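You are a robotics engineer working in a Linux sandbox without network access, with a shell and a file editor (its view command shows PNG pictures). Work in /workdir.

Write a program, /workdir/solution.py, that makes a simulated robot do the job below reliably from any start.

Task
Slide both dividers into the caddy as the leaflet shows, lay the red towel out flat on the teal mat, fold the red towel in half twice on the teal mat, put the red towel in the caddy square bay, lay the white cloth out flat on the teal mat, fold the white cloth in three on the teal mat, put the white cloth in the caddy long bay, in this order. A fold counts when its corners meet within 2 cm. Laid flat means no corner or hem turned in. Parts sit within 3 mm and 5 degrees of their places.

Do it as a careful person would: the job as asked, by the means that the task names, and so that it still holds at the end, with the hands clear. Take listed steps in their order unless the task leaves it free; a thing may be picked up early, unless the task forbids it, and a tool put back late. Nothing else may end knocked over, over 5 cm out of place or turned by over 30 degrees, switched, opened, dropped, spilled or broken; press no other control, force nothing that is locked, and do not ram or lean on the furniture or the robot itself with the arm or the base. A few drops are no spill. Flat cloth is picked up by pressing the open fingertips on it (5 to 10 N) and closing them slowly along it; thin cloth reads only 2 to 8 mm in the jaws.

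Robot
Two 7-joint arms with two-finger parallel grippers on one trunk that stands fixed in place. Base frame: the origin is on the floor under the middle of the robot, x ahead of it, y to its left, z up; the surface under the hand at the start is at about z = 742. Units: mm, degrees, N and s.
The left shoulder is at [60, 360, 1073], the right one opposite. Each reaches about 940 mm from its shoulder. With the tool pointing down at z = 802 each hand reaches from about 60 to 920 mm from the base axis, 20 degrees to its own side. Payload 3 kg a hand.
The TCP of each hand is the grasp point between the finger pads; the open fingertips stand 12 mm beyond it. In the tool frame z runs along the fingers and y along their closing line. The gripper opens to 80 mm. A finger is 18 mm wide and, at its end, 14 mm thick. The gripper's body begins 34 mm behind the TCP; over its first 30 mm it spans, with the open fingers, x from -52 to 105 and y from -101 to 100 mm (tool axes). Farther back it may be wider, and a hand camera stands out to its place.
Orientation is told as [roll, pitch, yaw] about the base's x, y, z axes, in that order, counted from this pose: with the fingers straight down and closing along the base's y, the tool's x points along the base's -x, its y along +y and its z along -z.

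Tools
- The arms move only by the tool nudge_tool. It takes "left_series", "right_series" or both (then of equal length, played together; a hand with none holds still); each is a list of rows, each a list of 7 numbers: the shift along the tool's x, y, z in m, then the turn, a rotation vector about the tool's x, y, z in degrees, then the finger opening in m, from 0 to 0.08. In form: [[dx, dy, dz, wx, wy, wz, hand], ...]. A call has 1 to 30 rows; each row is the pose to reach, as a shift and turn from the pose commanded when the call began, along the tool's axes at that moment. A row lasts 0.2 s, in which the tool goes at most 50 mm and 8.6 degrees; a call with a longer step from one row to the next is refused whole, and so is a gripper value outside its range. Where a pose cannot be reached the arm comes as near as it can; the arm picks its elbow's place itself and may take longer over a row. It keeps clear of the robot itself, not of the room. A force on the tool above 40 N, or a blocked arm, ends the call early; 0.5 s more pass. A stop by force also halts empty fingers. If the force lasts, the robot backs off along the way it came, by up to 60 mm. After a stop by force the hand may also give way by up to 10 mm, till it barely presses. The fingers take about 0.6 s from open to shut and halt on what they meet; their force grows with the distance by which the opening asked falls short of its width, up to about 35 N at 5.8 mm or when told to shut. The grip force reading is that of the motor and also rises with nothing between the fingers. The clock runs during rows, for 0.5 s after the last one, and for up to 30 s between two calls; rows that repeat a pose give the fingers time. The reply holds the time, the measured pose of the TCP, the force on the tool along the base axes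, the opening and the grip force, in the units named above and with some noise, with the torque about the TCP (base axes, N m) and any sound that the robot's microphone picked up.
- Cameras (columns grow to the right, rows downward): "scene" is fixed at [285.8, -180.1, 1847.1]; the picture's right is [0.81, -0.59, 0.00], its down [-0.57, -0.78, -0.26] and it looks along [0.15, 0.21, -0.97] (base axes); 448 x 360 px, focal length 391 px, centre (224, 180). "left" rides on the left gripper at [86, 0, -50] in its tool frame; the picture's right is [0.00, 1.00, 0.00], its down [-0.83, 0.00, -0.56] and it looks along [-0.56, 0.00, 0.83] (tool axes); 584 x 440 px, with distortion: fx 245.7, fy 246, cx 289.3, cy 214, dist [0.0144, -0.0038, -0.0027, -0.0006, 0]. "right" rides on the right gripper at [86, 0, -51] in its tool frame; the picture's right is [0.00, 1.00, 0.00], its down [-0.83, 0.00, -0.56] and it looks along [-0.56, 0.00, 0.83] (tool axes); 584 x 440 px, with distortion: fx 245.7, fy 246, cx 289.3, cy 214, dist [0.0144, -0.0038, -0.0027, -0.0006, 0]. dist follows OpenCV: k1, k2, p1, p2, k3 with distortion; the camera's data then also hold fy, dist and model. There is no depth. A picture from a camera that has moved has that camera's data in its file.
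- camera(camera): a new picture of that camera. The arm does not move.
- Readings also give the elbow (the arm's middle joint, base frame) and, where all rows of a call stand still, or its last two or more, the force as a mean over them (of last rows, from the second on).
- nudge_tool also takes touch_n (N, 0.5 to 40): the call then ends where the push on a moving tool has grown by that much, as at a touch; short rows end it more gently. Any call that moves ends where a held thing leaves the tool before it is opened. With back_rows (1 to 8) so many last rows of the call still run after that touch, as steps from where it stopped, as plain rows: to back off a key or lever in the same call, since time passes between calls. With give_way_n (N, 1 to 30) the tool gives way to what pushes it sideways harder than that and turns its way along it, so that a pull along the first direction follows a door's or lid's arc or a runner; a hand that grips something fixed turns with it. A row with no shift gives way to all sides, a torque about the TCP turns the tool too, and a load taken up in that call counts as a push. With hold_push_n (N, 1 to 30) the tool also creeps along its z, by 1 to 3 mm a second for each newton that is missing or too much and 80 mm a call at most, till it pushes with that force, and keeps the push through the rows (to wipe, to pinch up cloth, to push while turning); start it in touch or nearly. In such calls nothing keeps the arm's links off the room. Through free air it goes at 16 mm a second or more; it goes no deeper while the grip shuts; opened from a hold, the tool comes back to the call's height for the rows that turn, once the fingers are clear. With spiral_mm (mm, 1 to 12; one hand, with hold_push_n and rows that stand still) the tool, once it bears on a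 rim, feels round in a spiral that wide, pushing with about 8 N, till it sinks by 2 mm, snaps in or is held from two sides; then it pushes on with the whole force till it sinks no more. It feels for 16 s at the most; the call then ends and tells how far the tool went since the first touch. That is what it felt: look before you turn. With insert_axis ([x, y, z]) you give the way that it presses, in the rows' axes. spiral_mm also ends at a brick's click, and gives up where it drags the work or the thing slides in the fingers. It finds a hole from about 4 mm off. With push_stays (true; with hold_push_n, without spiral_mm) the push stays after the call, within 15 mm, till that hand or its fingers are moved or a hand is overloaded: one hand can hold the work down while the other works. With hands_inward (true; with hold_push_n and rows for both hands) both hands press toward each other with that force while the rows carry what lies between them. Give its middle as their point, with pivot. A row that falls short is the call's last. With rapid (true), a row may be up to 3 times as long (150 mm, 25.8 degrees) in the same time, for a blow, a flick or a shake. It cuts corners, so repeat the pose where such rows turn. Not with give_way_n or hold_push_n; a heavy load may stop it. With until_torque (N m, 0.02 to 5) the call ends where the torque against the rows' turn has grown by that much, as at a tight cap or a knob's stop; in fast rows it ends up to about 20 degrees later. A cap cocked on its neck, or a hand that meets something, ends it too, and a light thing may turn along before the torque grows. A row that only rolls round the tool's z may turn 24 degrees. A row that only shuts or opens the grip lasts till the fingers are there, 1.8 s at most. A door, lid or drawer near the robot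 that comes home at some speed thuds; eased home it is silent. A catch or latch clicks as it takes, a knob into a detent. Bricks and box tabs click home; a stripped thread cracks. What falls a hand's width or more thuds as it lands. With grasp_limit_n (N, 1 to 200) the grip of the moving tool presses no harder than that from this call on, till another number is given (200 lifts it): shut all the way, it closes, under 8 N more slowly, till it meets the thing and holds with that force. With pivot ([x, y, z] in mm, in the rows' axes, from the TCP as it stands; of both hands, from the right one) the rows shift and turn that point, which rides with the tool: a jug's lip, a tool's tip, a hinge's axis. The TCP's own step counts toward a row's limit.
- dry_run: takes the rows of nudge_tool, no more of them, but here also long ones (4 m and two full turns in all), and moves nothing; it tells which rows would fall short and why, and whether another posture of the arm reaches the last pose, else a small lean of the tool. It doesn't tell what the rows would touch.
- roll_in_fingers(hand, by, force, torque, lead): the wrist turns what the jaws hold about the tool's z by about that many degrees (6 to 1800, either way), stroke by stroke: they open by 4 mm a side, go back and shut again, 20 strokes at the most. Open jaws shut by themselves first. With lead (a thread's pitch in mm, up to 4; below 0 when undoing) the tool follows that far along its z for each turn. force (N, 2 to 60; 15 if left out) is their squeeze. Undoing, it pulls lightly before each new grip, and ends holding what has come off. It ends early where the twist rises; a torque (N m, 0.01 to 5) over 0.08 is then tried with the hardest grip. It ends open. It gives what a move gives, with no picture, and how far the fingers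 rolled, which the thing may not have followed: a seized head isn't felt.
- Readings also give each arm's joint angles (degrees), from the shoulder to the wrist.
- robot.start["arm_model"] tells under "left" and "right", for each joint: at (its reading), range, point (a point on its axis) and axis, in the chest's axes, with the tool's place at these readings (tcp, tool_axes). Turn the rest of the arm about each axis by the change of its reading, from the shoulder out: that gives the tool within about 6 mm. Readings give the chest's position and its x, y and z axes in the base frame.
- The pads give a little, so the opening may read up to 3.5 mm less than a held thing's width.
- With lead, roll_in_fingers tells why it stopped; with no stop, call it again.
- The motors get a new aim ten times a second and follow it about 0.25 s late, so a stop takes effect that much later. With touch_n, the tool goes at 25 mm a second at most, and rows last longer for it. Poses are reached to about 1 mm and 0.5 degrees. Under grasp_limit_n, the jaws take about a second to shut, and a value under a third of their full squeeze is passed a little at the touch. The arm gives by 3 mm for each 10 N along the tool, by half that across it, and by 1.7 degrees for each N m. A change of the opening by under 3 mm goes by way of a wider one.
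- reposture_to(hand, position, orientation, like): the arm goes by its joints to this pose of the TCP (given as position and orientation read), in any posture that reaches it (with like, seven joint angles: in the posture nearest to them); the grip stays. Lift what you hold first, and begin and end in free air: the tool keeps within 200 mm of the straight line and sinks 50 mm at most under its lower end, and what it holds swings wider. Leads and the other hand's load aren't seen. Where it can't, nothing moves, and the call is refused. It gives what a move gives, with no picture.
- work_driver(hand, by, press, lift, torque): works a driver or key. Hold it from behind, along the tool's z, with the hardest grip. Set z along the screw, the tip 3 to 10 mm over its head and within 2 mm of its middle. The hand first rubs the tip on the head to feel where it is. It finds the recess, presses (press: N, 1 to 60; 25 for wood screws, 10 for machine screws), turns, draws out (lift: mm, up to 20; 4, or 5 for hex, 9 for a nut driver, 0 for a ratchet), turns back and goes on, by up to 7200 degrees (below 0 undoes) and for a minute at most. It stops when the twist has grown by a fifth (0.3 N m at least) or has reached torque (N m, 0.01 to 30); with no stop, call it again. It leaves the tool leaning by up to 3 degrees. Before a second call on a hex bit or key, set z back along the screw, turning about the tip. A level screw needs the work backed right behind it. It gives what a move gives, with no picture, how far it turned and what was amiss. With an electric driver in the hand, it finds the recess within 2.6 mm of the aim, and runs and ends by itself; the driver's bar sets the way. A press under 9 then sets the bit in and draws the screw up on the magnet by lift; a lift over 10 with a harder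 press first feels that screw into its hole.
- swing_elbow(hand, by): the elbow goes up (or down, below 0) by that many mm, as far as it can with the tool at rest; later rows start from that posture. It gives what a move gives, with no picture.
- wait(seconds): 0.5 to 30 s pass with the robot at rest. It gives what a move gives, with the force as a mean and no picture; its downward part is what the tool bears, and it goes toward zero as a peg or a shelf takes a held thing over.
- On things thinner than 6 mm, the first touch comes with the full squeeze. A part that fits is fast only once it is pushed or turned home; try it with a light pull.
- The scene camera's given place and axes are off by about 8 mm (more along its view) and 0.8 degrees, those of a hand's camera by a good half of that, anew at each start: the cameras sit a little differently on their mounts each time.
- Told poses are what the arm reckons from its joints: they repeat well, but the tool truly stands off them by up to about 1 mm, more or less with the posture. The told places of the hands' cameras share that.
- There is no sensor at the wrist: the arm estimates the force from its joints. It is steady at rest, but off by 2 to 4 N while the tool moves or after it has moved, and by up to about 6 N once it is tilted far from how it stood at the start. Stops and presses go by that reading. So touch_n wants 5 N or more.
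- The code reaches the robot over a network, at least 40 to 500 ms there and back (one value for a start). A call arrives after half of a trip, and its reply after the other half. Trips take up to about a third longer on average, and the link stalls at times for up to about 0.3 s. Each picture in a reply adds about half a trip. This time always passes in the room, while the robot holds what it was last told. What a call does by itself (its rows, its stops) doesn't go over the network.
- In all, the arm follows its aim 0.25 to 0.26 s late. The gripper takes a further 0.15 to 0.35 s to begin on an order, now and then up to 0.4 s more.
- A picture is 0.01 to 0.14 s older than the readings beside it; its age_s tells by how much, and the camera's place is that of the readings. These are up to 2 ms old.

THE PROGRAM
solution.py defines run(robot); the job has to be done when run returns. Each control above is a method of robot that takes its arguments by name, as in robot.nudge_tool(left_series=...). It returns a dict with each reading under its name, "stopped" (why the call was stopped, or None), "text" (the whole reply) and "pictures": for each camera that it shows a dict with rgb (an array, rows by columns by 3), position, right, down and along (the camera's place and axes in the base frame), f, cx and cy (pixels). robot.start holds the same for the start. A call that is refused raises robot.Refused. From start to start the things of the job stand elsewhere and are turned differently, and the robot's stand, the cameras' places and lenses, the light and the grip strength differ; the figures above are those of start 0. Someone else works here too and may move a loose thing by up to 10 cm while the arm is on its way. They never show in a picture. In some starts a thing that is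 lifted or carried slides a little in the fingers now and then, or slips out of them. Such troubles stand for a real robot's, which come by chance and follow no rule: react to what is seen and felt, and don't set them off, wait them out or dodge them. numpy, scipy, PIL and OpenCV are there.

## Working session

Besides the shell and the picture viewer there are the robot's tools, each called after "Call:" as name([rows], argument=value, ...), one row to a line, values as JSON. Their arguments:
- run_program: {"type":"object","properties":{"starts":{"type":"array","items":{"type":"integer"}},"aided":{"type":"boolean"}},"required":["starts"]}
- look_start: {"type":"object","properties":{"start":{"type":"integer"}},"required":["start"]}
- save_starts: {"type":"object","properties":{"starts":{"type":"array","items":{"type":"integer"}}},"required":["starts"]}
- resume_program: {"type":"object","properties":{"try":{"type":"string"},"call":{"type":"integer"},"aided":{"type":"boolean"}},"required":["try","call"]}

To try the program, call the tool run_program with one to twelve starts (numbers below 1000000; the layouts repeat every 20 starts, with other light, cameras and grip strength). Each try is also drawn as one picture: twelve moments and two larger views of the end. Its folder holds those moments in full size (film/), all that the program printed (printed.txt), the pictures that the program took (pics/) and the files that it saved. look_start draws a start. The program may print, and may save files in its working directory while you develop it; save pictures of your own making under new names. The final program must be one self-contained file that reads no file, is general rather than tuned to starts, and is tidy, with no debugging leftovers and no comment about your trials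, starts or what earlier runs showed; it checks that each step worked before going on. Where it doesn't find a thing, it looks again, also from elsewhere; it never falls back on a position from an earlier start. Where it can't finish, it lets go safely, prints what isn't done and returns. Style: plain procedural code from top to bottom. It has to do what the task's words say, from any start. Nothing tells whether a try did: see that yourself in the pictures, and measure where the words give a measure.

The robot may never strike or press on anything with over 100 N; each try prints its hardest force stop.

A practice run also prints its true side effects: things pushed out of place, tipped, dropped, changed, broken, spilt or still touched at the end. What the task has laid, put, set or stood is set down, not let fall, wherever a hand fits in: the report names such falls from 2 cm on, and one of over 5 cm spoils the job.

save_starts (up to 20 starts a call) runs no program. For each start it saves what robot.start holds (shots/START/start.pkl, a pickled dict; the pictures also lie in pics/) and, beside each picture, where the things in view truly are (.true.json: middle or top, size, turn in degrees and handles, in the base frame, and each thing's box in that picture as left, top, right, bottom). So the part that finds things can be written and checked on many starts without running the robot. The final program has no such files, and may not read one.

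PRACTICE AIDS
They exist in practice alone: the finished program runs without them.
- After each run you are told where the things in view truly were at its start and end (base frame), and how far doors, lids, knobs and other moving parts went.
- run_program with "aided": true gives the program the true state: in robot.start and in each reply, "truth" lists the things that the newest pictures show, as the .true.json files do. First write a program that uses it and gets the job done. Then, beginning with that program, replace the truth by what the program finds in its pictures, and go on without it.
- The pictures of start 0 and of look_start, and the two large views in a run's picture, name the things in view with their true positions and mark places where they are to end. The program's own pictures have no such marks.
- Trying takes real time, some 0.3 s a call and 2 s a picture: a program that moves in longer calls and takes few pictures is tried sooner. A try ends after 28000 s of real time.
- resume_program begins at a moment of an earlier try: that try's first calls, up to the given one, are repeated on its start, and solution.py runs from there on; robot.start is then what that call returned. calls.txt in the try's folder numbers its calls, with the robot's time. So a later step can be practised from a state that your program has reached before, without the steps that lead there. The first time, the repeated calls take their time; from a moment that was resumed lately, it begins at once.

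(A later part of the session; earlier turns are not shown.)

Call:
run_program(starts=[0,1,2,3,4,5,6,7,8,9,10,11], aided=true)

```text
start 0: the program ran to its end; ended at 272 s after 94 calls; force stops 0; side effects: none; picture: runs/015_start0/film.png
truly, at the start (base frame, mm): long divider middle [510.0, 476.0, 769.0], turned -90.0 degrees; short divider middle [510.0, 417.0, 769.0], turned -90.0 degrees; red towel middle [449.0, 309.0, 756.0], its own corners [[382.0, 377.0, 753.0], [386.0, 242.0, 742.0], [508.0, 230.0, 749.0], [533.0, 359.0, 741.0]], 31% lying open; teal mat top [525.0, 40.0, 742.0], turned -90.0 degrees; caddy square bay top [457.0, -232.0, 744.0], turned -90.0 degrees; white cloth middle [624.0, 300.0, 755.0], its own corners [[575.0, 381.0, 741.0], [577.0, 242.0, 741.0], [705.0, 211.0, 741.0], [681.0, 391.0, 741.0]], 36% lying open; caddy long bay top [510.0, -382.0, 744.0], turned -90.0 degrees; caddy middle [510.0, -295.0, 760.0], turned -90.0 degrees; leaflet middle [883.0, -29.0, 873.0], turned -98.0 degrees
truly, at the end (base frame, mm): long divider middle [510.0, -316.0, 769.0], turned -90.0 degrees; short divider middle [555.0, -232.0, 769.0], turned -180.0 degrees; red towel middle [474.0, -26.0, 752.0], its own corners [[352.0, 74.0, 746.0], [432.0, -110.0, 748.0], [617.0, -98.0, 757.0], [471.0, 76.0, 743.0]], 50% lying open; teal mat top [525.0, 40.0, 742.0], turned -90.0 degrees; caddy square bay top [457.0, -232.0, 744.0], turned -90.0 degrees; white cloth middle [624.0, 300.0, 755.0], its own corners [[575.0, 381.0, 741.0], [577.0, 242.0, 741.0], [705.0, 211.0, 741.0], [681.0, 391.0, 741.0]], 36% lying open; caddy long bay top [510.0, -382.0, 744.0], turned -90.0 degrees; caddy middle [510.0, -295.0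, 760.0], turned -90.0 degrees; leaflet middle [883.0, -29.0, 873.0], turned -98.0 degrees
red towel: the fingers did not catch the cloth
red towel: stopped in row 1 (left hand): the arm was blocked (upper arm on something outside); the commanded pose is now the measured one
FAILED the red towel does not lie flat

start 1: the program ran to its end; ended at 219 s after 71 calls; force stops 1, the hardest at 40 N; side effects: none; picture: runs/015_start1/film.png
truly, at the start (base frame, mm): long divider middle [510.0, 476.0, 769.0], turned -90.0 degrees; short divider middle [510.0, 417.0, 769.0], turned -90.0 degrees; red towel middle [449.0, 310.0, 756.0], its own corners [[382.0, 377.0, 753.0], [386.0, 243.0, 742.0], [508.0, 230.0, 749.0], [533.0, 359.0, 741.0]], 31% lying open; teal mat top [525.0, 40.0, 742.0], turned -90.0 degrees; caddy square bay top [458.0, -232.0, 744.0], turned -90.0 degrees; white cloth middle [624.0, 300.0, 755.0], its own corners [[575.0, 381.0, 741.0], [577.0, 242.0, 741.0], [705.0, 212.0, 741.0], [681.0, 391.0, 741.0]], 36% lying open; caddy long bay top [510.0, -382.0, 744.0], turned -90.0 degrees; caddy middle [510.0, -295.0, 760.0], turned -90.0 degrees; leaflet middle [869.0, -161.0, 873.0], turned -82.0 degrees; stock carton middle [915.0, 500.0, 795.0], turned -94.0 degrees
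truly, at the end (base frame, mm): long divider middle [484.0, -75.0, 747.0], turned -77.0 degrees; short divider middle [510.0, 417.0, 769.0], turned -90.0 degrees; red towel middle [516.0, 42.0, 747.0], its own corners [[402.0, 176.0, 744.0], [396.0, -58.0, 747.0], [617.0, -91.0, 747.0], [638.0, 155.0, 743.0]], 87% lying open; teal mat top [525.0, 40.0, 742.0], turned -90.0 degrees; caddy square bay top [458.0, -232.0, 744.0], turned -90.0 degrees; white cloth middle [624.0, 300.0, 755.0], its own corners [[575.0, 381.0, 741.0], [577.0, 242.0, 741.0], [705.0, 212.0, 741.0], [681.0, 391.0, 741.0]], 36% lying open; caddy long bay top [510.0, -382.0, 744.0], turned -90.0 degrees; caddy middle [510.0, -295.0, 760.0], turned -90.0 degrees; leaflet middle [869.0, -161.0, 873.0], turned -82.0 degrees
red towel: the fingers did not catch the cloth
red towel: the fingers did not catch the cloth
FAILED the red towel does not lie flat

start 2: the program ran to its end; ended at 271 s after 104 calls; force stops 2, the hardest at 40 N; side effects: none; picture: runs/015_start2/film.png
truly, at the start (base frame, mm): long divider middle [510.0, 476.0, 769.0], turned -90.0 degrees; short divider middle [510.0, 417.0, 769.0], turned -90.0 degrees; red towel middle [449.0, 310.0, 756.0], its own corners [[382.0, 377.0, 753.0], [386.0, 243.0, 742.0], [508.0, 230.0, 749.0], [533.0, 359.0, 741.0]], 31% lying open; teal mat top [525.0, 40.0, 742.0], turned -90.0 degrees; caddy square bay top [458.0, -232.0, 744.0], turned -90.0 degrees; white cloth middle [624.0, 300.0, 755.0], its own corners [[575.0, 381.0, 741.0], [577.0, 242.0, 741.0], [705.0, 212.0, 741.0], [681.0, 391.0, 741.0]], 36% lying open; caddy long bay top [510.0, -382.0, 744.0], turned -90.0 degrees; caddy middle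 [510.0, -295.0, 760.0], turned -90.0 degrees
truly, at the end (base frame, mm): long divider middle [510.0, -315.0, 769.0], turned -90.0 degrees; short divider middle [555.0, -232.0, 769.0], turned 180.0 degrees; red towel middle [468.0, -220.0, 760.0], its own corners [[370.0, -248.0, 754.0], [447.0, -230.0, 745.0], [544.0, -219.0, 789.0], [506.0, -134.0, 770.0]], 33% lying open; teal mat top [525.0, 40.0, 742.0], turned -90.0 degrees; caddy square bay top [457.0, -232.0, 744.0], turned -90.0 degrees; white cloth middle [565.0, 38.0, 757.0], its own corners [[498.0, 38.0, 744.0], [519.0, 104.0, 752.0], [464.0, 50.0, 743.0], [604.0, 19.0, 752.0]], 23% lying open; caddy long bay top [510.0, -382.0, 744.0], turned -90.0 degrees; leaflet middle [861.0, 28.0, 873.0], turned -104.0 degrees; caddy middle [510.0, -295.0, 760.0], turned -90.0 degrees
white cloth: the cloth slipped out of the fingers
FAILED the white cloth does not lie flat

start 3: the program ran to its end; ended at 220 s after 84 calls; force stops 0; side effects: none; picture: runs/015_start3/film.png
truly, at the start (base frame, mm): long divider middle [510.0, 476.0, 769.0], turned -90.0 degrees; short divider middle [510.0, 417.0, 769.0], turned -90.0 degrees; red towel middle [449.0, 309.0, 756.0], its own corners [[382.0, 377.0, 753.0], [386.0, 242.0, 742.0], [508.0, 230.0, 749.0], [533.0, 359.0, 741.0]], 31% lying open; teal mat top [525.0, 40.0, 742.0], turned -90.0 degrees; caddy square bay top [457.0, -232.0, 744.0], turned -90.0 degrees; white cloth middle [624.0, 300.0, 755.0], its own corners [[575.0, 381.0, 741.0], [577.0, 242.0, 741.0], [705.0, 211.0, 741.0], [681.0, 391.0, 741.0]], 36% lying open; caddy long bay top [510.0, -382.0, 744.0], turned -90.0 degrees; caddy middle [510.0, -295.0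, 760.0], turned -90.0 degrees; leaflet middle [865.0, 2.0, 873.0], turned -102.0 degrees; stock carton middle [915.0, 500.0, 795.0], turned -94.0 degrees
truly, at the end (base frame, mm): long divider middle [511.0, -317.0, 786.0], turned -90.0 degrees; short divider middle [555.0, -232.0, 791.0], turned -180.0 degrees; red towel middle [472.0, 36.0, 748.0], its own corners [[463.0, 177.0, 743.0], [463.0, -77.0, 743.0], [524.0, -104.0, 747.0], [567.0, 140.0, 743.0]], 59% lying open; teal mat top [525.0, 40.0, 742.0], turned -90.0 degrees; caddy square bay top [459.0, -233.0, 744.0], turned -90.0 degrees; white cloth middle [624.0, 300.0, 755.0], its own corners [[575.0, 381.0, 741.0], [577.0, 242.0, 741.0], [705.0, 211.0, 741.0], [681.0, 391.0, 741.0]], 36% lying open; caddy long bay top [511.0, -383.0, 744.0], turned -90.0 degrees; caddy middle [511.0, -296.0, 760.0], turned -90.0 degrees; leaflet middle [865.0, 2.0, 873.0], turned -102.0 degrees
red towel: the fingers did not catch the cloth
red towel: the fingers did not catch the cloth
red towel: the fingers did not catch the cloth
FAILED the red towel does not lie flat

start 4: the program ran to its end; ended at 183 s after 68 calls; force stops 0; side effects: none; picture: runs/015_start4/film.png
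truly, at the start (base frame, mm): long divider middle [510.0, 476.0, 769.0], turned -90.0 degrees; short divider middle [510.0, 417.0, 769.0], turned -90.0 degrees; red towel middle [449.0, 310.0, 756.0], its own corners [[382.0, 377.0, 753.0], [386.0, 243.0, 742.0], [508.0, 230.0, 749.0], [533.0, 359.0, 741.0]], 31% lying open; teal mat top [525.0, 40.0, 742.0], turned -90.0 degrees; caddy square bay top [458.0, -232.0, 744.0], turned -90.0 degrees; white cloth middle [624.0, 300.0, 755.0], its own corners [[575.0, 381.0, 741.0], [577.0, 242.0, 741.0], [705.0, 212.0, 741.0], [681.0, 391.0, 741.0]], 36% lying open; caddy long bay top [510.0, -382.0, 744.0], turned -90.0 degrees; caddy middle [510.0, -295.0, 760.0], turned -90.0 degrees
truly, at the end (base frame, mm): long divider middle [506.0, 477.0, 769.0], turned -90.0 degrees; short divider middle [510.0, 417.0, 769.0], turned -90.0 degrees; red towel middle [529.0, 48.0, 750.0], its own corners [[644.0, 144.0, 743.0], [455.0, 161.0, 743.0], [409.0, -46.0, 748.0], [584.0, -12.0, 743.0]], 66% lying open; teal mat top [525.0, 40.0, 742.0], turned -90.0 degrees; caddy square bay top [458.0, -232.0, 744.0], turned -90.0 degrees; white cloth middle [624.0, 300.0, 755.0], its own corners [[575.0, 381.0, 741.0], [577.0, 242.0, 741.0], [705.0, 212.0, 741.0], [681.0, 391.0, 741.0]], 36% lying open; caddy long bay top [510.0, -382.0, 744.0], turned -90.0 degrees; caddy middle [510.0, -295.0, 760.0], turned -90.0 degrees; leaflet middle [881.0, -134.0, 873.0], turned -95.0 degrees
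red towel: stopped in row 3 (left hand): the arm was blocked; the commanded pose is now the measured one
FAILED the red towel does not lie flat

start 5: the program ran to its end; ended at 290 s after 108 calls; force stops 1, the hardest at 40 N; side effects: none; picture: runs/015_start5/film.png
truly, at the start (base frame, mm): long divider middle [510.0, 476.0, 769.0], turned -90.0 degrees; short divider middle [510.0, 417.0, 769.0], turned -90.0 degrees; red towel middle [449.0, 310.0, 756.0], its own corners [[382.0, 377.0, 753.0], [386.0, 243.0, 742.0], [508.0, 230.0, 749.0], [533.0, 359.0, 741.0]], 31% lying open; teal mat top [525.0, 40.0, 742.0], turned -90.0 degrees; caddy square bay top [458.0, -232.0, 744.0], turned -90.0 degrees; white cloth middle [624.0, 300.0, 755.0], its own corners [[575.0, 381.0, 741.0], [577.0, 242.0, 741.0], [705.0, 212.0, 741.0], [681.0, 391.0, 741.0]], 36% lying open; caddy long bay top [510.0, -382.0, 744.0], turned -90.0 degrees; caddy middle [510.0, -295.0, 760.0], turned -90.0 degrees; leaflet middle [880.0, 42.0, 873.0], turned -87.0 degrees
truly, at the end (base frame, mm): long divider middle [510.0, -316.0, 769.0], turned -90.0 degrees; short divider middle [555.0, -232.0, 769.0], turned 180.0 degrees; red towel middle [452.0, -235.0, 763.0], its own corners [[389.0, -250.0, 745.0], [430.0, -202.0, 745.0], [552.0, -240.0, 763.0], [451.0, -118.0, 753.0]], 35% lying open; teal mat top [525.0, 40.0, 742.0], turned -90.0 degrees; caddy square bay top [458.0, -232.0, 744.0], turned -90.0 degrees; white cloth middle [457.0, 50.0, 752.0], its own corners [[526.0, 113.0, 743.0], [463.0, -55.0, 755.0], [543.0, 10.0, 743.0], [452.0, 207.0, 757.0]], 39% lying open; caddy long bay top [510.0, -382.0, 744.0], turned -90.0 degrees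; caddy middle [510.0, -295.0, 760.0], turned -90.0 degrees; leaflet middle [880.0, 42.0, 873.0], turned -87.0 degrees
FAILED the white cloth does not lie flat

start 6: the program ran to its end; ended at 214 s after 83 calls; force stops 0; side effects: none; picture: runs/015_start6/film.png
truly, at the start (base frame, mm): long divider middle [510.0, 476.0, 769.0], turned -90.0 degrees; short divider middle [510.0, 417.0, 769.0], turned -90.0 degrees; red towel middle [449.0, 309.0, 756.0], its own corners [[382.0, 377.0, 753.0], [386.0, 242.0, 742.0], [508.0, 230.0, 749.0], [533.0, 359.0, 741.0]], 31% lying open; teal mat top [525.0, 40.0, 742.0], turned -90.0 degrees; caddy square bay top [457.0, -232.0, 744.0], turned -90.0 degrees; white cloth middle [624.0, 300.0, 755.0], its own corners [[575.0, 381.0, 741.0], [577.0, 242.0, 741.0], [705.0, 211.0, 741.0], [681.0, 391.0, 741.0]], 36% lying open; caddy long bay top [510.0, -382.0, 744.0], turned -90.0 degrees; leaflet middle [825.0, 55.0, 873.0], turned -90.0 degrees; caddy middle [510.0, -295.0, 760.0], turned -90.0 degrees
truly, at the end (base frame, mm): long divider middle [510.0, -316.0, 769.0], turned -90.0 degrees; short divider middle [555.0, -233.0, 769.0], turned 180.0 degrees; red towel middle [482.0, 43.0, 747.0], its own corners [[468.0, 187.0, 743.0], [458.0, -70.0, 743.0], [540.0, -98.0, 746.0], [576.0, 149.0, 743.0]], 62% lying open; teal mat top [525.0, 40.0, 742.0], turned -90.0 degrees; caddy square bay top [457.0, -232.0, 744.0], turned -90.0 degrees; white cloth middle [624.0, 300.0, 755.0], its own corners [[575.0, 381.0, 741.0], [577.0, 242.0, 741.0], [705.0, 211.0, 741.0], [681.0, 391.0, 741.0]], 36% lying open; caddy long bay top [510.0, -382.0, 744.0], turned -90.0 degrees; leaflet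 middle [825.0, 55.0, 873.0], turned -90.0 degrees; caddy middle [510.0, -295.0, 760.0], turned -90.0 degrees
red towel: the fingers did not catch the cloth
red towel: the fingers did not catch the cloth
red towel: the fingers did not catch the cloth
FAILED the red towel does not lie flat

start 7: the program ran to its end; ended at 311 s after 102 calls; force stops 0; side effects: none; picture: runs/015_start7/film.png
truly, at the start (base frame, mm): long divider middle [510.0, 476.0, 769.0], turned -90.0 degrees; short divider middle [510.0, 417.0, 769.0], turned -90.0 degrees; red towel middle [449.0, 309.0, 756.0], its own corners [[382.0, 377.0, 753.0], [386.0, 242.0, 742.0], [508.0, 230.0, 749.0], [533.0, 359.0, 741.0]], 31% lying open; teal mat top [525.0, 40.0, 742.0], turned -90.0 degrees; caddy square bay top [457.0, -232.0, 744.0], turned -90.0 degrees; white cloth middle [624.0, 300.0, 755.0], its own corners [[575.0, 381.0, 741.0], [577.0, 242.0, 741.0], [705.0, 211.0, 741.0], [681.0, 391.0, 741.0]], 36% lying open; caddy long bay top [510.0, -382.0, 744.0], turned -90.0 degrees; caddy middle [510.0, -295.0, 760.0], turned -90.0 degrees; leaflet middle [831.0, -100.0, 873.0], turned -90.0 degrees
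truly, at the end (base frame, mm): long divider middle [510.0, -315.0, 769.0], turned -90.0 degrees; short divider middle [555.0, -231.0, 769.0], turned 180.0 degrees; red towel middle [442.0, 33.0, 756.0], its own corners [[479.0, 185.0, 750.0], [426.0, -25.0, 745.0], [405.0, -38.0, 743.0], [517.0, 47.0, 750.0]], 28% lying open; teal mat top [525.0, 40.0, 742.0], turned -90.0 degrees; caddy square bay top [457.0, -232.0, 744.0], turned -90.0 degrees; white cloth middle [624.0, 300.0, 755.0], its own corners [[575.0, 381.0, 741.0], [577.0, 242.0, 741.0], [705.0, 211.0, 741.0], [681.0, 391.0, 741.0]], 36% lying open; caddy long bay top [510.0, -382.0, 744.0], turned -90.0 degrees; caddy middle [510.0, -295.0, 760.0], turned -90.0 degrees; leaflet middle [831.0, -100.0, 873.0], turned -90.0 degrees
red towel: stopped in row 3 (left hand): the arm was blocked (upper arm on something outside); the commanded pose is now the measured one
red towel: stopped in row 1 (left hand): the arm was blocked (upper arm on something outside); the commanded pose is now the measured one
FAILED the red towel does not lie flat

start 8: the program ran to its end; ended at 208 s after 79 calls; force stops 0; side effects: none; picture: runs/015_start8/film.png
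truly, at the start (base frame, mm): long divider middle [510.0, 476.0, 769.0], turned -90.0 degrees; short divider middle [510.0, 417.0, 769.0], turned -90.0 degrees; red towel middle [449.0, 310.0, 756.0], its own corners [[382.0, 377.0, 753.0], [386.0, 243.0, 742.0], [508.0, 230.0, 749.0], [533.0, 359.0, 741.0]], 31% lying open; teal mat top [525.0, 40.0, 742.0], turned -90.0 degrees; caddy square bay top [458.0, -232.0, 744.0], turned -90.0 degrees; white cloth middle [624.0, 300.0, 755.0], its own corners [[575.0, 381.0, 741.0], [577.0, 242.0, 741.0], [705.0, 212.0, 741.0], [681.0, 391.0, 741.0]], 36% lying open; caddy long bay top [510.0, -382.0, 744.0], turned -90.0 degrees; caddy middle [510.0, -295.0, 760.0], turned -90.0 degrees
truly, at the end (base frame, mm): long divider middle [511.0, -315.0, 769.0], turned -90.0 degrees; short divider middle [556.0, -232.0, 769.0], turned -180.0 degrees; red towel middle [454.0, -222.0, 763.0], its own corners [[350.0, -248.0, 750.0], [433.0, -216.0, 745.0], [532.0, -209.0, 745.0], [459.0, -120.0, 747.0]], 36% lying open; teal mat top [525.0, 40.0, 742.0], turned -90.0 degrees; caddy square bay top [458.0, -232.0, 744.0], turned -90.0 degrees; white cloth middle [470.0, 4.0, 752.0], its own corners [[448.0, 143.0, 752.0], [551.0, -55.0, 754.0], [546.0, -84.0, 747.0], [527.0, 70.0, 743.0]], 34% lying open; caddy long bay top [510.0, -382.0, 744.0], turned -90.0 degrees; leaflet middle [836.0, -9.0, 873.0], turned -96.0 degrees; caddy middle [510.0, -295.0, 760.0], turned -90.0 degrees
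FAILED a hand did not get to its place

start 9: the program ran to its end; ended at 260 s after 105 calls; force stops 0; side effects: none; picture: runs/015_start9/film.png
truly, at the start (base frame, mm): long divider middle [510.0, 476.0, 769.0], turned -90.0 degrees; short divider middle [510.0, 417.0, 769.0], turned -90.0 degrees; red towel middle [449.0, 309.0, 756.0], its own corners [[382.0, 377.0, 753.0], [386.0, 242.0, 742.0], [508.0, 230.0, 749.0], [533.0, 359.0, 741.0]], 31% lying open; teal mat top [525.0, 40.0, 742.0], turned -90.0 degrees; caddy square bay top [457.0, -232.0, 744.0], turned -90.0 degrees; white cloth middle [624.0, 300.0, 755.0], its own corners [[575.0, 381.0, 741.0], [577.0, 242.0, 741.0], [705.0, 211.0, 741.0], [681.0, 391.0, 741.0]], 36% lying open; caddy long bay top [510.0, -382.0, 744.0], turned -90.0 degrees; leaflet middle [867.0, -61.0, 873.0], turned -94.0 degrees; caddy middle [510.0, -295.0, 760.0], turned -90.0 degrees
truly, at the end (base frame, mm): long divider middle [510.0, -316.0, 769.0], turned -90.0 degrees; short divider middle [555.0, -233.0, 769.0], turned -180.0 degrees; red towel middle [590.0, 93.0, 755.0], its own corners [[628.0, 198.0, 780.0], [469.0, 76.0, 754.0], [635.0, -47.0, 743.0], [634.0, 180.0, 743.0]], 42% lying open; teal mat top [525.0, 40.0, 742.0], turned -90.0 degrees; caddy square bay top [457.0, -232.0, 744.0], turned -90.0 degrees; white cloth middle [624.0, 300.0, 755.0], its own corners [[575.0, 381.0, 741.0], [577.0, 242.0, 741.0], [705.0, 211.0, 741.0], [681.0, 391.0, 741.0]], 36% lying open; caddy long bay top [510.0, -382.0, 744.0], turned -90.0 degrees; caddy middle [510.0, -295.0, 760.0], turned -90.0 degrees; leaflet middle [867.0, -61.0, 873.0], turned -94.0 degrees
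red towel: stopped in row 2 (left hand): the arm was blocked (upper arm on something outside); the commanded pose is now the measured one
FAILED the red towel does not lie flat

start 10: the program ran to its end; ended at 297 s after 104 calls; force stops 0; side effects: none; picture: runs/015_start10/film.png
truly, at the start (base frame, mm): long divider middle [510.0, 476.0, 769.0], turned -90.0 degrees; short divider middle [510.0, 417.0, 769.0], turned -90.0 degrees; red towel middle [449.0, 309.0, 756.0], its own corners [[382.0, 377.0, 753.0], [386.0, 242.0, 742.0], [508.0, 230.0, 749.0], [533.0, 359.0, 741.0]], 31% lying open; teal mat top [525.0, 40.0, 742.0], turned -90.0 degrees; caddy square bay top [457.0, -232.0, 744.0], turned -90.0 degrees; white cloth middle [624.0, 300.0, 755.0], its own corners [[575.0, 381.0, 741.0], [577.0, 242.0, 741.0], [705.0, 211.0, 741.0], [681.0, 391.0, 741.0]], 36% lying open; caddy long bay top [510.0, -382.0, 744.0], turned -90.0 degrees; caddy middle [510.0, -295.0, 760.0], turned -90.0 degrees; stock carton middle [915.0, 500.0, 795.0], turned -94.0 degrees
truly, at the end (base frame, mm): long divider middle [510.0, -315.0, 769.0], turned -90.0 degrees; short divider middle [555.0, -232.0, 769.0], turned -180.0 degrees; red towel middle [465.0, 85.0, 749.0], its own corners [[545.0, 114.0, 743.0], [375.0, -53.0, 743.0], [583.0, 35.0, 747.0], [468.0, 205.0, 743.0]], 53% lying open; teal mat top [525.0, 40.0, 742.0], turned -90.0 degrees; caddy square bay top [457.0, -232.0, 744.0], turned -90.0 degrees; white cloth middle [624.0, 300.0, 755.0], its own corners [[575.0, 381.0, 741.0], [577.0, 242.0, 741.0], [705.0, 211.0, 741.0], [681.0, 391.0, 741.0]], 36% lying open; caddy long bay top [510.0, -382.0, 744.0],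 turned -90.0 degrees; caddy middle [510.0, -295.0, 760.0], turned -90.0 degrees; leaflet middle [810.0, -96.0, 873.0], turned -100.0 degrees
red towel: stopped in row 1 (left hand): the arm was blocked; the commanded pose is now the measured one
red towel: the fingers did not catch the cloth
FAILED the red towel does not lie flat

start 11: the program ran to its end; ended at 233 s after 88 calls; force stops 0; side effects: none; picture: runs/015_start11/film.png
truly, at the start (base frame, mm): long divider middle [510.0, 476.0, 769.0], turned -90.0 degrees; short divider middle [510.0, 417.0, 769.0], turned -90.0 degrees; red towel middle [449.0, 310.0, 756.0], its own corners [[382.0, 377.0, 753.0], [386.0, 243.0, 742.0], [508.0, 230.0, 749.0], [533.0, 359.0, 741.0]], 31% lying open; teal mat top [525.0, 40.0, 742.0], turned -90.0 degrees; caddy square bay top [458.0, -232.0, 744.0], turned -90.0 degrees; white cloth middle [624.0, 300.0, 755.0], its own corners [[575.0, 381.0, 741.0], [577.0, 242.0, 741.0], [705.0, 212.0, 741.0], [681.0, 391.0, 741.0]], 36% lying open; caddy long bay top [510.0, -382.0, 744.0], turned -90.0 degrees; caddy middle [510.0, -295.0, 760.0], turned -90.0 degrees
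truly, at the end (base frame, mm): long divider middle [510.0, -315.0, 769.0], turned -90.0 degrees; short divider middle [555.0, -232.0, 769.0], turned 180.0 degrees; red towel middle [594.0, 384.0, 760.0], its own corners [[579.0, 347.0, 741.0], [589.0, 374.0, 741.0], [639.0, 256.0, 741.0], [621.0, 440.0, 741.0]], 29% lying open; teal mat top [525.0, 40.0, 742.0], turned -90.0 degrees; caddy square bay top [458.0, -232.0, 744.0], turned -90.0 degrees; white cloth middle [457.0, 78.0, 750.0], its own corners [[529.0, 217.0, 741.0], [478.0, 138.0, 743.0], [447.0, -43.0, 743.0], [546.0, -13.0, 743.0]], 45% lying open; caddy long bay top [510.0, -382.0, 744.0], turned -90.0 degrees; caddy middle [510.0, -295.0, 760.0], turned -90.0 degrees; leaflet middle [816.0, -131.0, 873.0], turned -101.0 degrees
white cloth: the fingers did not catch the cloth
FAILED the white cloth does not lie flat
```

```bash
cd /workdir; S=170 C=6 python3 dev/sheet.py 15 0 1 3 4 6 7 9 10; for s in 1 3 9; do echo == $s; grep -E "LAY|DRAW|TAUT|raised|gap |HANG|TROUBLE|JOLT" runs/015_start$s/log.txt | grep -v CLOTH | cut -c1-170; done
```

```text
== 1
[39|49] LAY [485.0, 361.9] [474.2, 252.4] -11.4 [-1.0, 0.2] 3.5
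[66|147] raised 3.1 2.7
[79|197] gap 180.0
[80|206] HANG red towel [[339, 175, 827], [355, -51, 813], [373, -50, 959], [352, 176, 959]] open 13.0 top 1010.0
[80|206] HANG white cloth [[575, 381, 741], [577, 242, 741], [705, 212, 741], [681, 391, 741]] open 36.0 top 792.0
[98|262] LAY [483.4, 167.3] [467.3, -36.4] -3.3 [1.0, -0.1] 1.0
[108|281] JOLT l: [483.4, 167.9, 757.1] [-0.2, 7.7, -93.4] F[-0.5, 0.2, -1.3] w39.4 g0.0 r: [467.8, -35.5, 758.0] [-0.4, 7.1, 86.8] F[2.9, -2.5, 1.3] w39.4 g0.1 stopped i
[114|309] JOLT l: [483.0, 166.9, 757.1] [0.1, 7.5, -93.7] F[-0.7, 1.4, -0.1] w5.1 g0.0 r: [468.6, -36.5, 758.0] [0.0, 7.0, 86.8] F[1.4, -2.8, 0.5] w3.5 g0.6 stopped in ro
[126|360] raised 0.0 2.3
[130|373] TROUBLE the fingers did not catch the cloth
[138|387] LAY [480.9, 164.8] [485.5, -37.1] 1.1 [1.0, 0.0] 1.1
[159|461] raised 2.3 3.9
[165|486] gap 224.1
[167|494] HANG red towel [[680, 189, 973], [673, -66, 975], [685, -91, 815], [675, 155, 784]] open 10.0 top 1005.0
[167|494] HANG white cloth [[575, 381, 741], [577, 242, 741], [705, 212, 741], [681, 391, 741]] open 36.0 top 792.0
[188|559] LAY [600.2, 147.5] [573.6, -73.1] -7.6 [-1.0, 0.1] 0.7
[205|609] raised 0.0 0.0
[209|623] TROUBLE the fingers did not catch the cloth
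== 3
[65|93] LAY [416.2, 364.6] [422.0, 260.3] 2.5 [1.0, 0.0] 2.8
[91|182] raised 3.1 3.4
[102|226] gap 230.5
[102|233] HANG red towel [[685, 173, 960], [671, -82, 958], [658, -107, 907], [688, 134, 833]] open 15.0 top 1023.0
[102|233] HANG white cloth [[575, 381, 741], [577, 242, 741], [705, 211, 741], [681, 391, 741]] open 36.0 top 792.0
[123|308] LAY [548.2, 126.3] [478.2, -76.8] -18.5 [-0.9, 0.3] -0.0
[135|339] JOLT l: [548.3, 127.0, 757.2] [-0.1, 7.6, -108.6] F[-0.3, -1.5, 1.9] w16.2 g1.0 r: [478.3, -76.6, 758.4] [0.1, 7.0, 71.4] F[-1.3, 1.7, 1.9] w18.0 g0.3 stopped i
[139|356] JOLT l: [548.1, 126.2, 757.4] [-0.1, 7.9, -108.5] F[-2.1, 0.1, -0.4] w4.1 g0.4 r: [478.8, -76.4, 758.2] [0.3, 7.2, 71.7] F[0.0, 1.5, 3.3] w11.7 g0.0 stopped in 
[145|380] raised 2.3 0.0
[149|391] TROUBLE the fingers did not catch the cloth
[157|403] LAY [541.3, 131.7] [495.3, -78.7] -13.1 [-1.0, 0.2] 0.7
[176|461] raised 3.1 0.0
[180|473] TROUBLE the fingers did not catch the cloth
[189|485] LAY [536.0, 133.3] [493.2, -83.4] -12.1 [-1.0, 0.2] 0.7
[206|539] raised 2.5 0.0
[211|555] TROUBLE the fingers did not catch the cloth
== 9
[70|100] LAY [415.8, 363.4] [422.8, 256.3] 3.0 [1.0, 0.1] 2.9
[92|172] raised 3.0 7.2
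[102|211] gap 230.2
[105|227] HANG red towel [[678, 188, 959], [658, -57, 953], [700, -87, 853], [693, 167, 829]] open 12.0 top 1016.0
[105|227] HANG white cloth [[575, 381, 741], [577, 242, 741], [705, 211, 741], [681, 391, 741]] open 36.0 top 792.0
[126|293] LAY [559.4, 153.3] [542.6, -64.7] -3.8 [-1.0, 0.1] 0.1
[142|339] raised 2.5 2.5
[148|364] TROUBLE stopped in row 2 (left hand): the arm was blocked (upper arm on something outside); the commanded pose is now the measured one
[171|439] LAY [363.3, 170.8] [360.2, -61.1] -1.3 [-1.0, 0.0] 1.5
[186|492] raised 5.9 1.9
[190|519] gap 232.9
[194|539] HANG red towel [[356, 196, 991], [380, 56, 804], [356, -67, 1007], [356, 184, 1018]] open 23.0 top 1018.0
[194|539] HANG white cloth [[575, 381, 741], [577, 242, 741], [705, 211, 741], [681, 391, 741]] open 36.0 top 792.0
[215|617] LAY [596.7, 140.4] [581.2, -44.7] -4.8 [-1.0, 0.1] 5.0
[229|673] raised 4.7 2.5
[234|699] gap 184.7
[238|719] HANG red towel [[361, 209, 1007], [355, 87, 850], [372, -50, 979], [384, 184, 978]] open 19.0 top 1018.0
[238|719] HANG white cloth [[575, 381, 741], [577, 242, 741], [705, 211, 741], [681, 391, 741]] open 36.0 top 792.0
```

View /workdir/v/a.png

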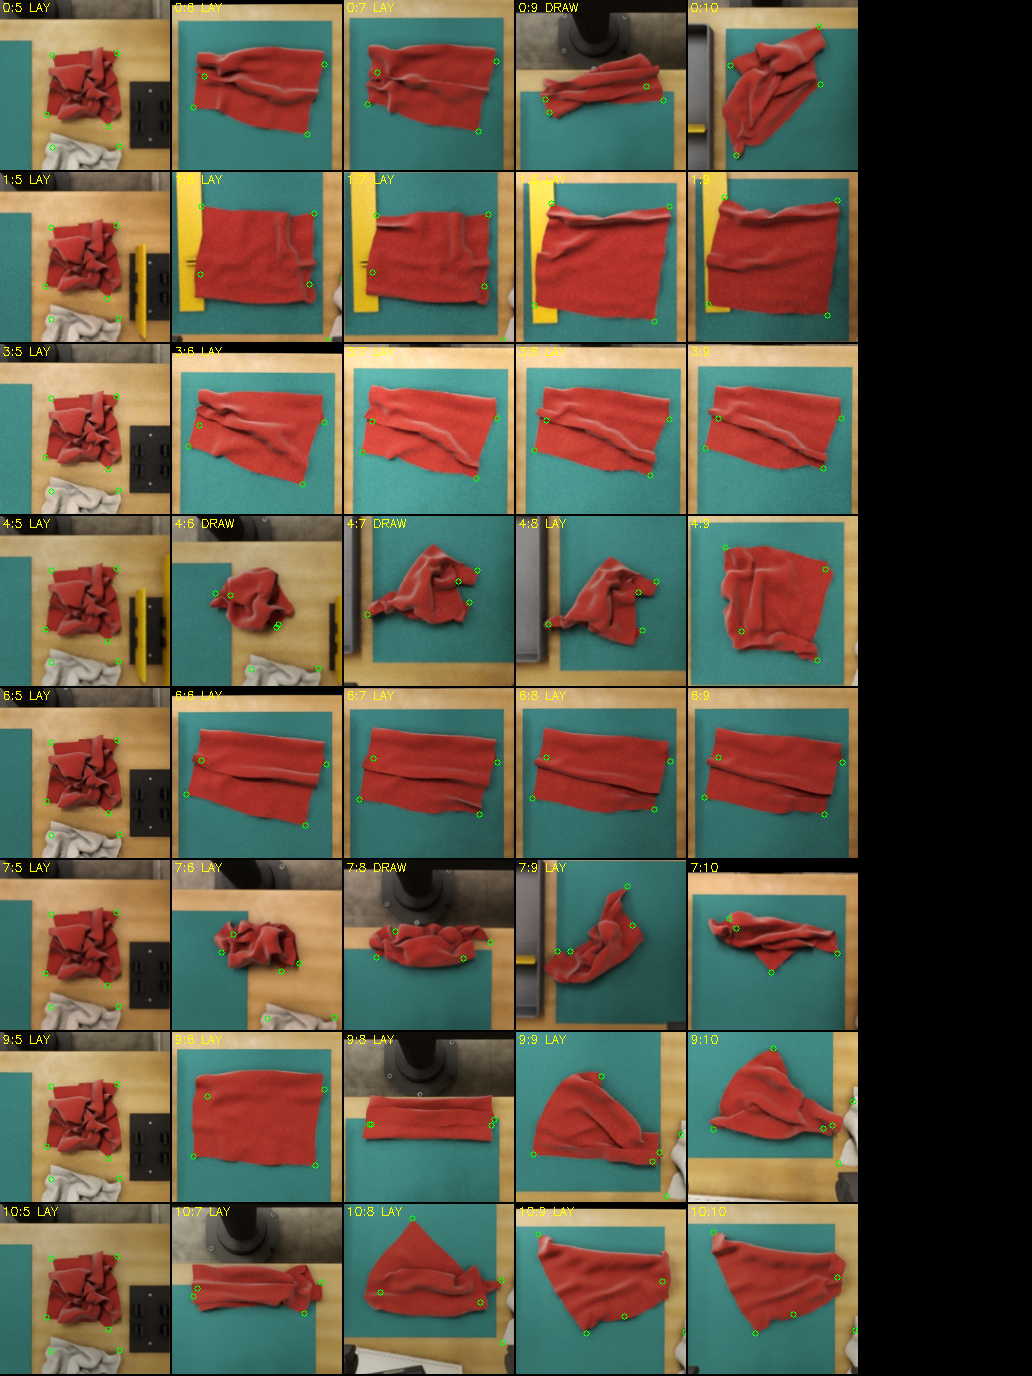

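```bash
cd /workdir; for s in 0 1 3 6 9 10 11; do echo == $s; grep -E "pinched|raised" runs/015_start$s/log.txt | sed -E 's/\[-?[0-9.]+, -?[0-9.]+, -?[0-9.]+\] F/F/g' | cut -c1-170 | paste - - ; done; grep -h -A1 "blocked" runs/015_start*/log.txt | grep " l: " | cut -c1-200; sed -n 30,52p runs/015_start6/calls.txt | cut -c1-200
```

```text
== 0
[104|195] pinched l: [416.7, 363.7, 754.8] F[0.7, -0.5, 5.2] w2.8 g18.1 r: [422.2, 258.3, 759.5] F[-0.2, 1.2, 5.9] w3.4 g35.4 	[106|206] raised 2.8 3.2
[154|377] pinched l: [551.3, 140.2, 756.8] F[-0.1, 0.1, 5.1] w0.0 g27.1 r: [500.1, -67.3, 758.3] F[-1.5, -1.2, 6.5] w7.6 g26.3 	[156|386] raised 0.0 2.4
[189|467] pinched l: [552.5, 136.6, 757.1] F[-0.5, -1.3, 6.1] w2.8 g6.9 r: [495.1, -63.5, 757.4] F[-2.6, -0.4, 7.6] w4.0 g13.5 	[191|476] raised 2.8 3.8
[256|679] pinched r: [369.5, -32.9, 758.8] F[-1.1, 1.1, 7.3] w3.6 g12.1 	[258|687] raised 3.6
== 1
[64|138] pinched l: [484.7, 361.1, 755.0] F[-3.1, 0.6, 5.7] w3.1 g13.3 r: [474.5, 254.0, 756.2] F[2.4, -2.5, 5.4] w2.7 g16.3 	[66|147] raised 3.1 2.7
[124|352] pinched l: [483.5, 167.2, 756.8] F[-1.5, 0.1, 3.1] w0.0 g27.3 r: [467.4, -35.8, 757.3] F[1.9, -1.9, 3.8] w2.3 g35.0 	[126|360] raised 0.0 2.3
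[157|453] pinched l: [480.7, 165.6, 757.0] F[-0.9, 1.1, 4.8] w2.3 g26.5 r: [484.0, -36.4, 757.1] F[-3.9, -2.8, 7.9] w4.3 g7.6 	[159|461] raised 2.3 3.9
[203|602] pinched l: [600.1, 147.9, 756.8] F[-2.0, -1.2, 7.8] w0.0 g27.6 r: [574.1, -73.5, 761.1] F[2.1, -1.8, 6.7] w0.0 g27.0 	[205|609] raised 0.0 0.0
== 3
[89|173] pinched l: [416.8, 365.2, 755.3] F[-0.7, -1.1, 6.6] w3.4 g5.1 r: [422.7, 262.9, 756.2] F[1.3, 1.9, 7.1] w3.4 g26.9 	[91|182] raised 3.1 3.4
[143|374] pinched l: [548.4, 126.0, 757.3] F[-1.3, -0.2, 4.5] w2.3 g26.4 r: [477.7, -76.6, 758.0] F[0.3, -0.1, 4.2] w0.0 g21.3 	[145|380] raised 2.3 0.0
[175|455] pinched l: [543.2, 131.3, 757.6] F[-0.9, 0.0, 6.9] w3.2 g5.9 r: [494.9, -79.4, 756.3] F[1.0, 2.6, 6.5] w0.0 g21.3 	[176|461] raised 3.1 0.0
[204|530] pinched l: [536.3, 134.1, 757.5] F[-1.1, -1.0, 6.3] w10.4 g22.2 r: [493.8, -84.1, 756.6] F[-2.0, 0.3, 9.5] w0.0 g22.0 	[206|539] raised 2.5 0.0
== 6
[88|153] pinched l: [416.3, 363.9, 755.7] F[-1.8, -0.8, 6.7] w2.7 g14.2 r: [423.3, 259.5, 755.8] F[0.1, 0.9, 7.5] w3.6 g9.1 	[90|161] raised 2.7 3.6
[138|331] pinched l: [553.5, 136.7, 757.3] F[0.6, 0.4, 6.7] w2.4 g37.9 r: [493.8, -80.9, 757.5] F[-1.0, 1.9, 6.9] w0.0 g29.5 	[140|338] raised 2.4 0.0
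[167|404] pinched l: [531.3, 144.6, 758.0] F[-1.9, 0.4, 4.9] w0.0 g29.5 r: [507.5, -83.9, 757.4] F[-2.2, 1.1, 5.6] w0.0 g29.9 	[169|410] raised 0.0 0.0
[199|489] pinched l: [526.4, 143.1, 762.6] F[-3.2, 1.0, 8.0] w3.3 g38.0 r: [505.9, -83.2, 756.8] F[1.7, 0.0, 3.9] w0.0 g28.6 	[200|496] raised 1.8 0.0
== 9
[90|165] pinched l: [416.8, 363.4, 755.5] F[0.2, -2.8, 4.4] w3.3 g6.2 r: [422.0, 258.2, 756.0] F[2.8, -0.2, 7.2] w7.4 g12.6 	[92|172] raised 3.0 7.2
[140|331] pinched l: [559.3, 153.4, 757.1] F[-0.4, -1.6, 7.0] w2.5 g23.8 r: [543.4, -64.7, 756.6] F[0.1, -1.1, 7.3] w2.5 g24.0 	[142|339] raised 2.5 2.5
[184|481] pinched l: [358.5, 170.9, 760.8] F[-12.2, -0.7, 7.6] w7.2 g18.9 r: [360.8, -60.8, 758.9] F[3.5, -1.1, 7.1] w2.0 g23.7 	[186|492] raised 5.9 1.9
[227|662] pinched l: [595.6, 141.4, 761.2] F[-1.4, 1.1, 7.9] w6.8 g15.0 r: [582.0, -43.6, 756.8] F[0.8, 1.2, 7.6] w3.4 g24.0 	[229|673] raised 4.7 2.5
== 10
[92|160] pinched l: [487.3, 359.9, 754.5] F[-1.1, 1.6, 6.7] w2.9 g30.9 r: [474.1, 249.4, 755.6] F[-0.7, 0.3, 6.6] w2.3 g30.5 	[94|169] raised 2.9 2.3
[163|433] pinched l: [373.3, 169.7, 758.5] F[-2.3, 1.0, 13.7] w2.9 g31.1 r: [370.4, -29.9, 760.9] F[-0.2, -0.4, 7.3] w7.6 g8.7 	[165|445] raised 2.9 2.3
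[221|648] pinched l: [587.5, 135.3, 757.9] F[0.2, 0.3, 5.0] w2.1 g30.9 r: [488.9, 11.8, 757.0] F[0.6, 0.8, 5.1] w2.1 g30.9 	[223|658] raised 2.1 2.1
[276|836] pinched l: [476.5, 177.2, 758.1] F[-0.2, -1.5, 6.6] w6.7 g10.5 r: [535.3, 29.9, 756.4] F[-1.8, -2.5, 8.2] w0.0 g23.9 	[278|842] raised 2.3 0.0
== 11
[109|284] pinched l: [617.7, 311.2, 763.3] F[1.9, -0.3, 7.6] w7.3 g16.4 	[111|297] raised 6.9
[142|472] pinched l: [566.8, 349.2, 758.5] F[-0.3, 0.7, 5.9] w3.0 g33.1 r: [494.4, 230.4, 753.6] F[-1.1, -0.9, 7.4] w0.0 g23.7 	[144|483] raised 3.0 0.0
[174|576] pinched l: [690.9, 227.2, 757.4] F[2.1, 0.4, 7.0] w6.9 g16.5 	[176|584] raised 3.3
[200|667] pinched l: [553.0, 75.8, 757.9] F[-0.7, -1.0, 6.8] w3.0 g33.0 r: [593.6, -59.1, 757.3] F[-1.6, 0.3, 7.9] w2.0 g33.3 	[202|677] raised 3.0 2.0
[200|515] carry stopped l: [356.3, 169.2, 1002.7] [-0.1, 8.1, -89.8] F[-0.7, -1.1, -0.7] w2.8 g7.0 r: [355.2, -53.3, 1002.7] [-0.2, 7.0, 89.9] F[0.4, 0.8, -0.1] w3.8 g12.6 stopped in row 1 (left hand)
[201|520] carry stopped l: [356.7, 169.2, 1002.1] [-0.2, 8.1, -89.8] F[0.0, -1.6, -0.4] w2.8 g7.1 r: [355.6, -54.0, 1002.4] [-0.1, 7.0, 89.9] F[0.2, 1.1, -0.1] w3.8 g12.2 stopped in row 1 (left hand):
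[203|525] carry stopped l: [356.2, 170.3, 1000.3] [-0.2, 8.5, -89.8] F[0.3, -2.0, -0.8] w2.8 g7.2 r: [355.4, -54.4, 1002.4] [-0.1, 6.9, 89.9] F[0.0, 1.1, -0.2] w3.8 g12.9 stopped in row 1 (left hand):
[203|525]  l: [356.2, 170.3, 1000.3] [-0.2, 8.5, -89.8] F[0.3, -2.0, -0.8] w2.8 g7.2 r: [355.4, -54.4, 1002.4] [-0.1, 6.9, 89.9] F[0.0, 1.1, -0.2] w3.8 g12.9 stopped in row 1 (left hand): the arm was 
[71|167] carry stopped l: [486.9, 363.4, 766.2] [0.4, 1.7, -102.2] F[0.3, -1.6, -0.9] w3.1 g12.6 r: [472.2, 254.0, 763.1] [0.2, -13.1, 78.7] F[0.1, -3.7, -0.8] w2.7 g16.8 stopped in row 2 (left hand):
[96|183] carry stopped l: [486.0, 361.4, 762.6] [0.2, 0.3, -101.1] F[-1.7, -1.2, 0.2] w2.9 g31.2 r: [472.6, 249.4, 761.5] [0.1, -13.1, 78.9] F[-1.1, 0.0, 1.0] w2.3 g30.7 stopped in row 1 (left hand): 
[100|198] carry stopped l: [443.7, 275.0, 951.1] [-0.2, 0.4, -97.4] F[0.1, 1.5, -0.3] w2.9 g30.6 r: [429.5, 162.1, 952.6] [-0.4, -13.2, 82.9] F[-1.0, 1.5, 1.6] w2.3 g31.1 stopped in row 11 (left hand)
[110|239] carry stopped l: [359.1, 157.1, 1032.0] [0.2, 8.8, -90.0] F[-2.7, -1.6, -1.9] w2.9 g31.3 r: [356.6, -42.8, 1033.7] [0.1, 6.4, 90.2] F[1.2, -1.6, 2.3] w2.3 g31.3 stopped in row 1 (left hand):
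[112|247] carry stopped l: [360.0, 159.6, 1029.9] [0.2, 8.7, -90.0] F[-2.6, -0.5, -2.4] w2.9 g30.7 r: [356.8, -41.7, 1033.9] [0.1, 6.4, 90.2] F[0.2, -2.1, 1.1] w2.3 g30.9 stopped in row 1 (left hand):
[113|252] carry stopped l: [360.4, 160.4, 1029.4] [0.1, 8.8, -89.9] F[-2.0, -1.2, -1.0] w2.9 g31.3 r: [356.7, -41.9, 1034.0] [0.1, 6.4, 90.2] F[0.3, -1.2, 0.9] w2.3 g30.9 stopped in row 1 (left hand):
[113|252]  l: [360.4, 160.4, 1029.4] [0.1, 8.8, -89.9] F[-2.0, -1.2, -1.0] w2.9 g31.3 r: [356.7, -41.9, 1034.0] [0.1, 6.4, 90.2] F[0.3, -1.2, 0.9] w2.3 g30.9 stopped in row 1 (left hand): the arm was 
[54|113] carry stopped l: [485.2, 362.8, 763.3] [-0.3, 0.2, -100.8] F[0.7, -0.7, -1.1] w2.8 g26.4 r: [474.9, 255.2, 763.1] [-0.4, -13.3, 79.0] F[0.5, -0.5, 0.9] w3.0 g26.5 stopped in row 2 (left hand)
[57|129] carry stopped l: [451.9, 288.1, 947.0] [0.3, 0.4, -97.7] F[0.4, -0.3, -1.3] w2.8 g26.5 r: [438.2, 182.6, 949.2] [-0.1, -13.3, 82.6] F[0.4, 0.1, 1.4] w3.0 g27.6 stopped in row 10 (left hand): 
[58|135] carry stopped l: [454.2, 292.7, 945.0] [0.1, 0.1, -97.8] F[-0.6, -1.5, 0.1] w2.8 g26.9 r: [439.8, 185.6, 944.5] [0.0, -13.1, 82.0] F[-0.2, 0.3, 2.7] w3.0 g27.1 stopped in row 3 (left hand): t
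[58|135]  l: [454.2, 292.7, 945.0] [0.1, 0.1, -97.8] F[-0.6, -1.5, 0.1] w2.8 g26.9 r: [439.8, 185.6, 944.5] [0.0, -13.1, 82.0] F[-0.2, 0.3, 2.7] w3.0 g27.1 stopped in row 3 (left hand): the arm was bl
[105|195] carry stopped l: [486.6, 361.9, 763.2] [0.0, 0.2, -101.9] F[2.0, -1.2, 1.2] w2.9 g19.6 r: [474.6, 254.7, 763.3] [0.0, -13.2, 78.4] F[-0.5, 0.5, -0.1] w2.6 g21.5 stopped in row 2 (left hand):
[108|209] carry stopped l: [446.9, 280.0, 951.4] [0.3, 0.5, -98.1] F[0.0, -0.9, -0.1] w2.9 g19.3 r: [432.3, 170.8, 952.2] [-0.4, -13.3, 81.8] F[-1.5, -0.6, 1.8] w2.6 g20.9 stopped in row 11 (left hand
[109|215] carry stopped l: [444.9, 273.7, 953.5] [0.0, 0.2, -97.6] F[0.8, -0.7, -0.5] w2.9 g19.3 r: [429.4, 163.3, 953.6] [0.0, -13.0, 82.6] F[-1.2, 1.2, 1.7] w2.6 g21.3 stopped in row 3 (left hand): 
[109|215]  l: [444.9, 273.7, 953.5] [0.0, 0.2, -97.6] F[0.8, -0.7, -0.5] w2.9 g19.3 r: [429.4, 163.3, 953.6] [0.0, -13.0, 82.6] F[-1.2, 1.2, 1.7] w2.6 g21.3 stopped in row 3 (left hand): the arm was b
[171|523] carry stopped l: [358.4, 136.0, 1033.8] [0.2, 2.7, -90.4] F[1.6, -2.0, 0.1] w5.2 g27.7 r: [357.2, -16.8, 1036.7] [-0.1, -7.2, 89.5] F[-1.0, 2.0, 0.3] w3.5 g41.7 stopped in row 1 (left hand):
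[172|531] carry stopped l: [358.3, 136.3, 1032.7] [0.3, 2.9, -90.4] F[0.7, -1.6, -0.8] w5.2 g27.1 r: [357.2, -16.8, 1036.6] [-0.1, -7.2, 89.5] F[-1.0, 1.3, 0.8] w3.5 g41.8 stopped in row 1 (left hand)
[173|538] carry stopped l: [358.3, 136.6, 1031.9] [0.3, 3.1, -90.3] F[-0.1, -2.2, -0.4] w5.2 g26.9 r: [357.1, -16.9, 1036.7] [-0.1, -7.2, 89.5] F[-0.7, 1.2, 0.5] w3.5 g41.6 stopped in row 1 (left hand
[173|538]  l: [358.3, 136.6, 1031.9] [0.3, 3.1, -90.3] F[-0.1, -2.2, -0.4] w5.2 g26.9 r: [357.1, -16.9, 1036.7] [-0.1, -7.2, 89.5] F[-0.7, 1.2, 0.5] w3.5 g41.6 stopped in row 1 (left hand): the arm wa
[146|355] carry stopped l: [364.3, 166.2, 999.3] [0.2, 8.5, -90.5] F[-0.6, -0.4, -0.4] w2.5 g24.6 r: [363.1, -53.6, 1000.5] [-0.1, 6.7, 89.4] F[2.4, -1.0, -1.2] w2.5 g24.1 stopped in row 14 (left hand
[147|359] carry stopped l: [366.5, 167.8, 999.3] [-0.1, 8.2, -90.1] F[0.8, -0.4, -0.1] w2.5 g23.8 r: [365.2, -54.2, 1000.1] [-0.1, 6.6, 89.8] F[2.1, -2.0, -1.4] w2.5 g24.5 stopped in row 2 (left hand)
[148|364] carry stopped l: [365.6, 167.1, 999.4] [-0.1, 8.2, -90.1] F[0.7, -1.3, 1.4] w2.5 g24.1 r: [364.4, -53.7, 999.3] [0.2, 7.0, 89.8] F[1.9, -0.5, -0.7] w2.5 g24.2 stopped in row 2 (left hand): t
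[148|364]  l: [365.6, 167.1, 999.4] [-0.1, 8.2, -90.1] F[0.7, -1.3, 1.4] w2.5 g24.1 r: [364.4, -53.7, 999.3] [0.2, 7.0, 89.8] F[1.9, -0.5, -0.7] w2.5 g24.2 stopped in row 2 (left hand): the arm was bl
30 63.7 s nudge_tool
31 63.9 s camera
32 66.3 s nudge_tool
33 66.5 s camera
34 69.6 s nudge_tool
35 69.8 s camera
36 75.7 s nudge_tool
37 77.8 s nudge_tool
38 87.5 s nudge_tool
39 88.3 s nudge_tool
40 90.2 s nudge_tool
41 96.2 s nudge_tool
42 100.5 s nudge_tool
43 101.5 s nudge_tool
44 103.9 s nudge_tool
45 104.1 s camera
46 108.7 s nudge_tool
47 108.8 s camera
48 112.2 s nudge_tool
49 115.5 s nudge_tool
50 119.2 s nudge_tool
51 119.4 s camera
52 124.0 s nudge_tool
```

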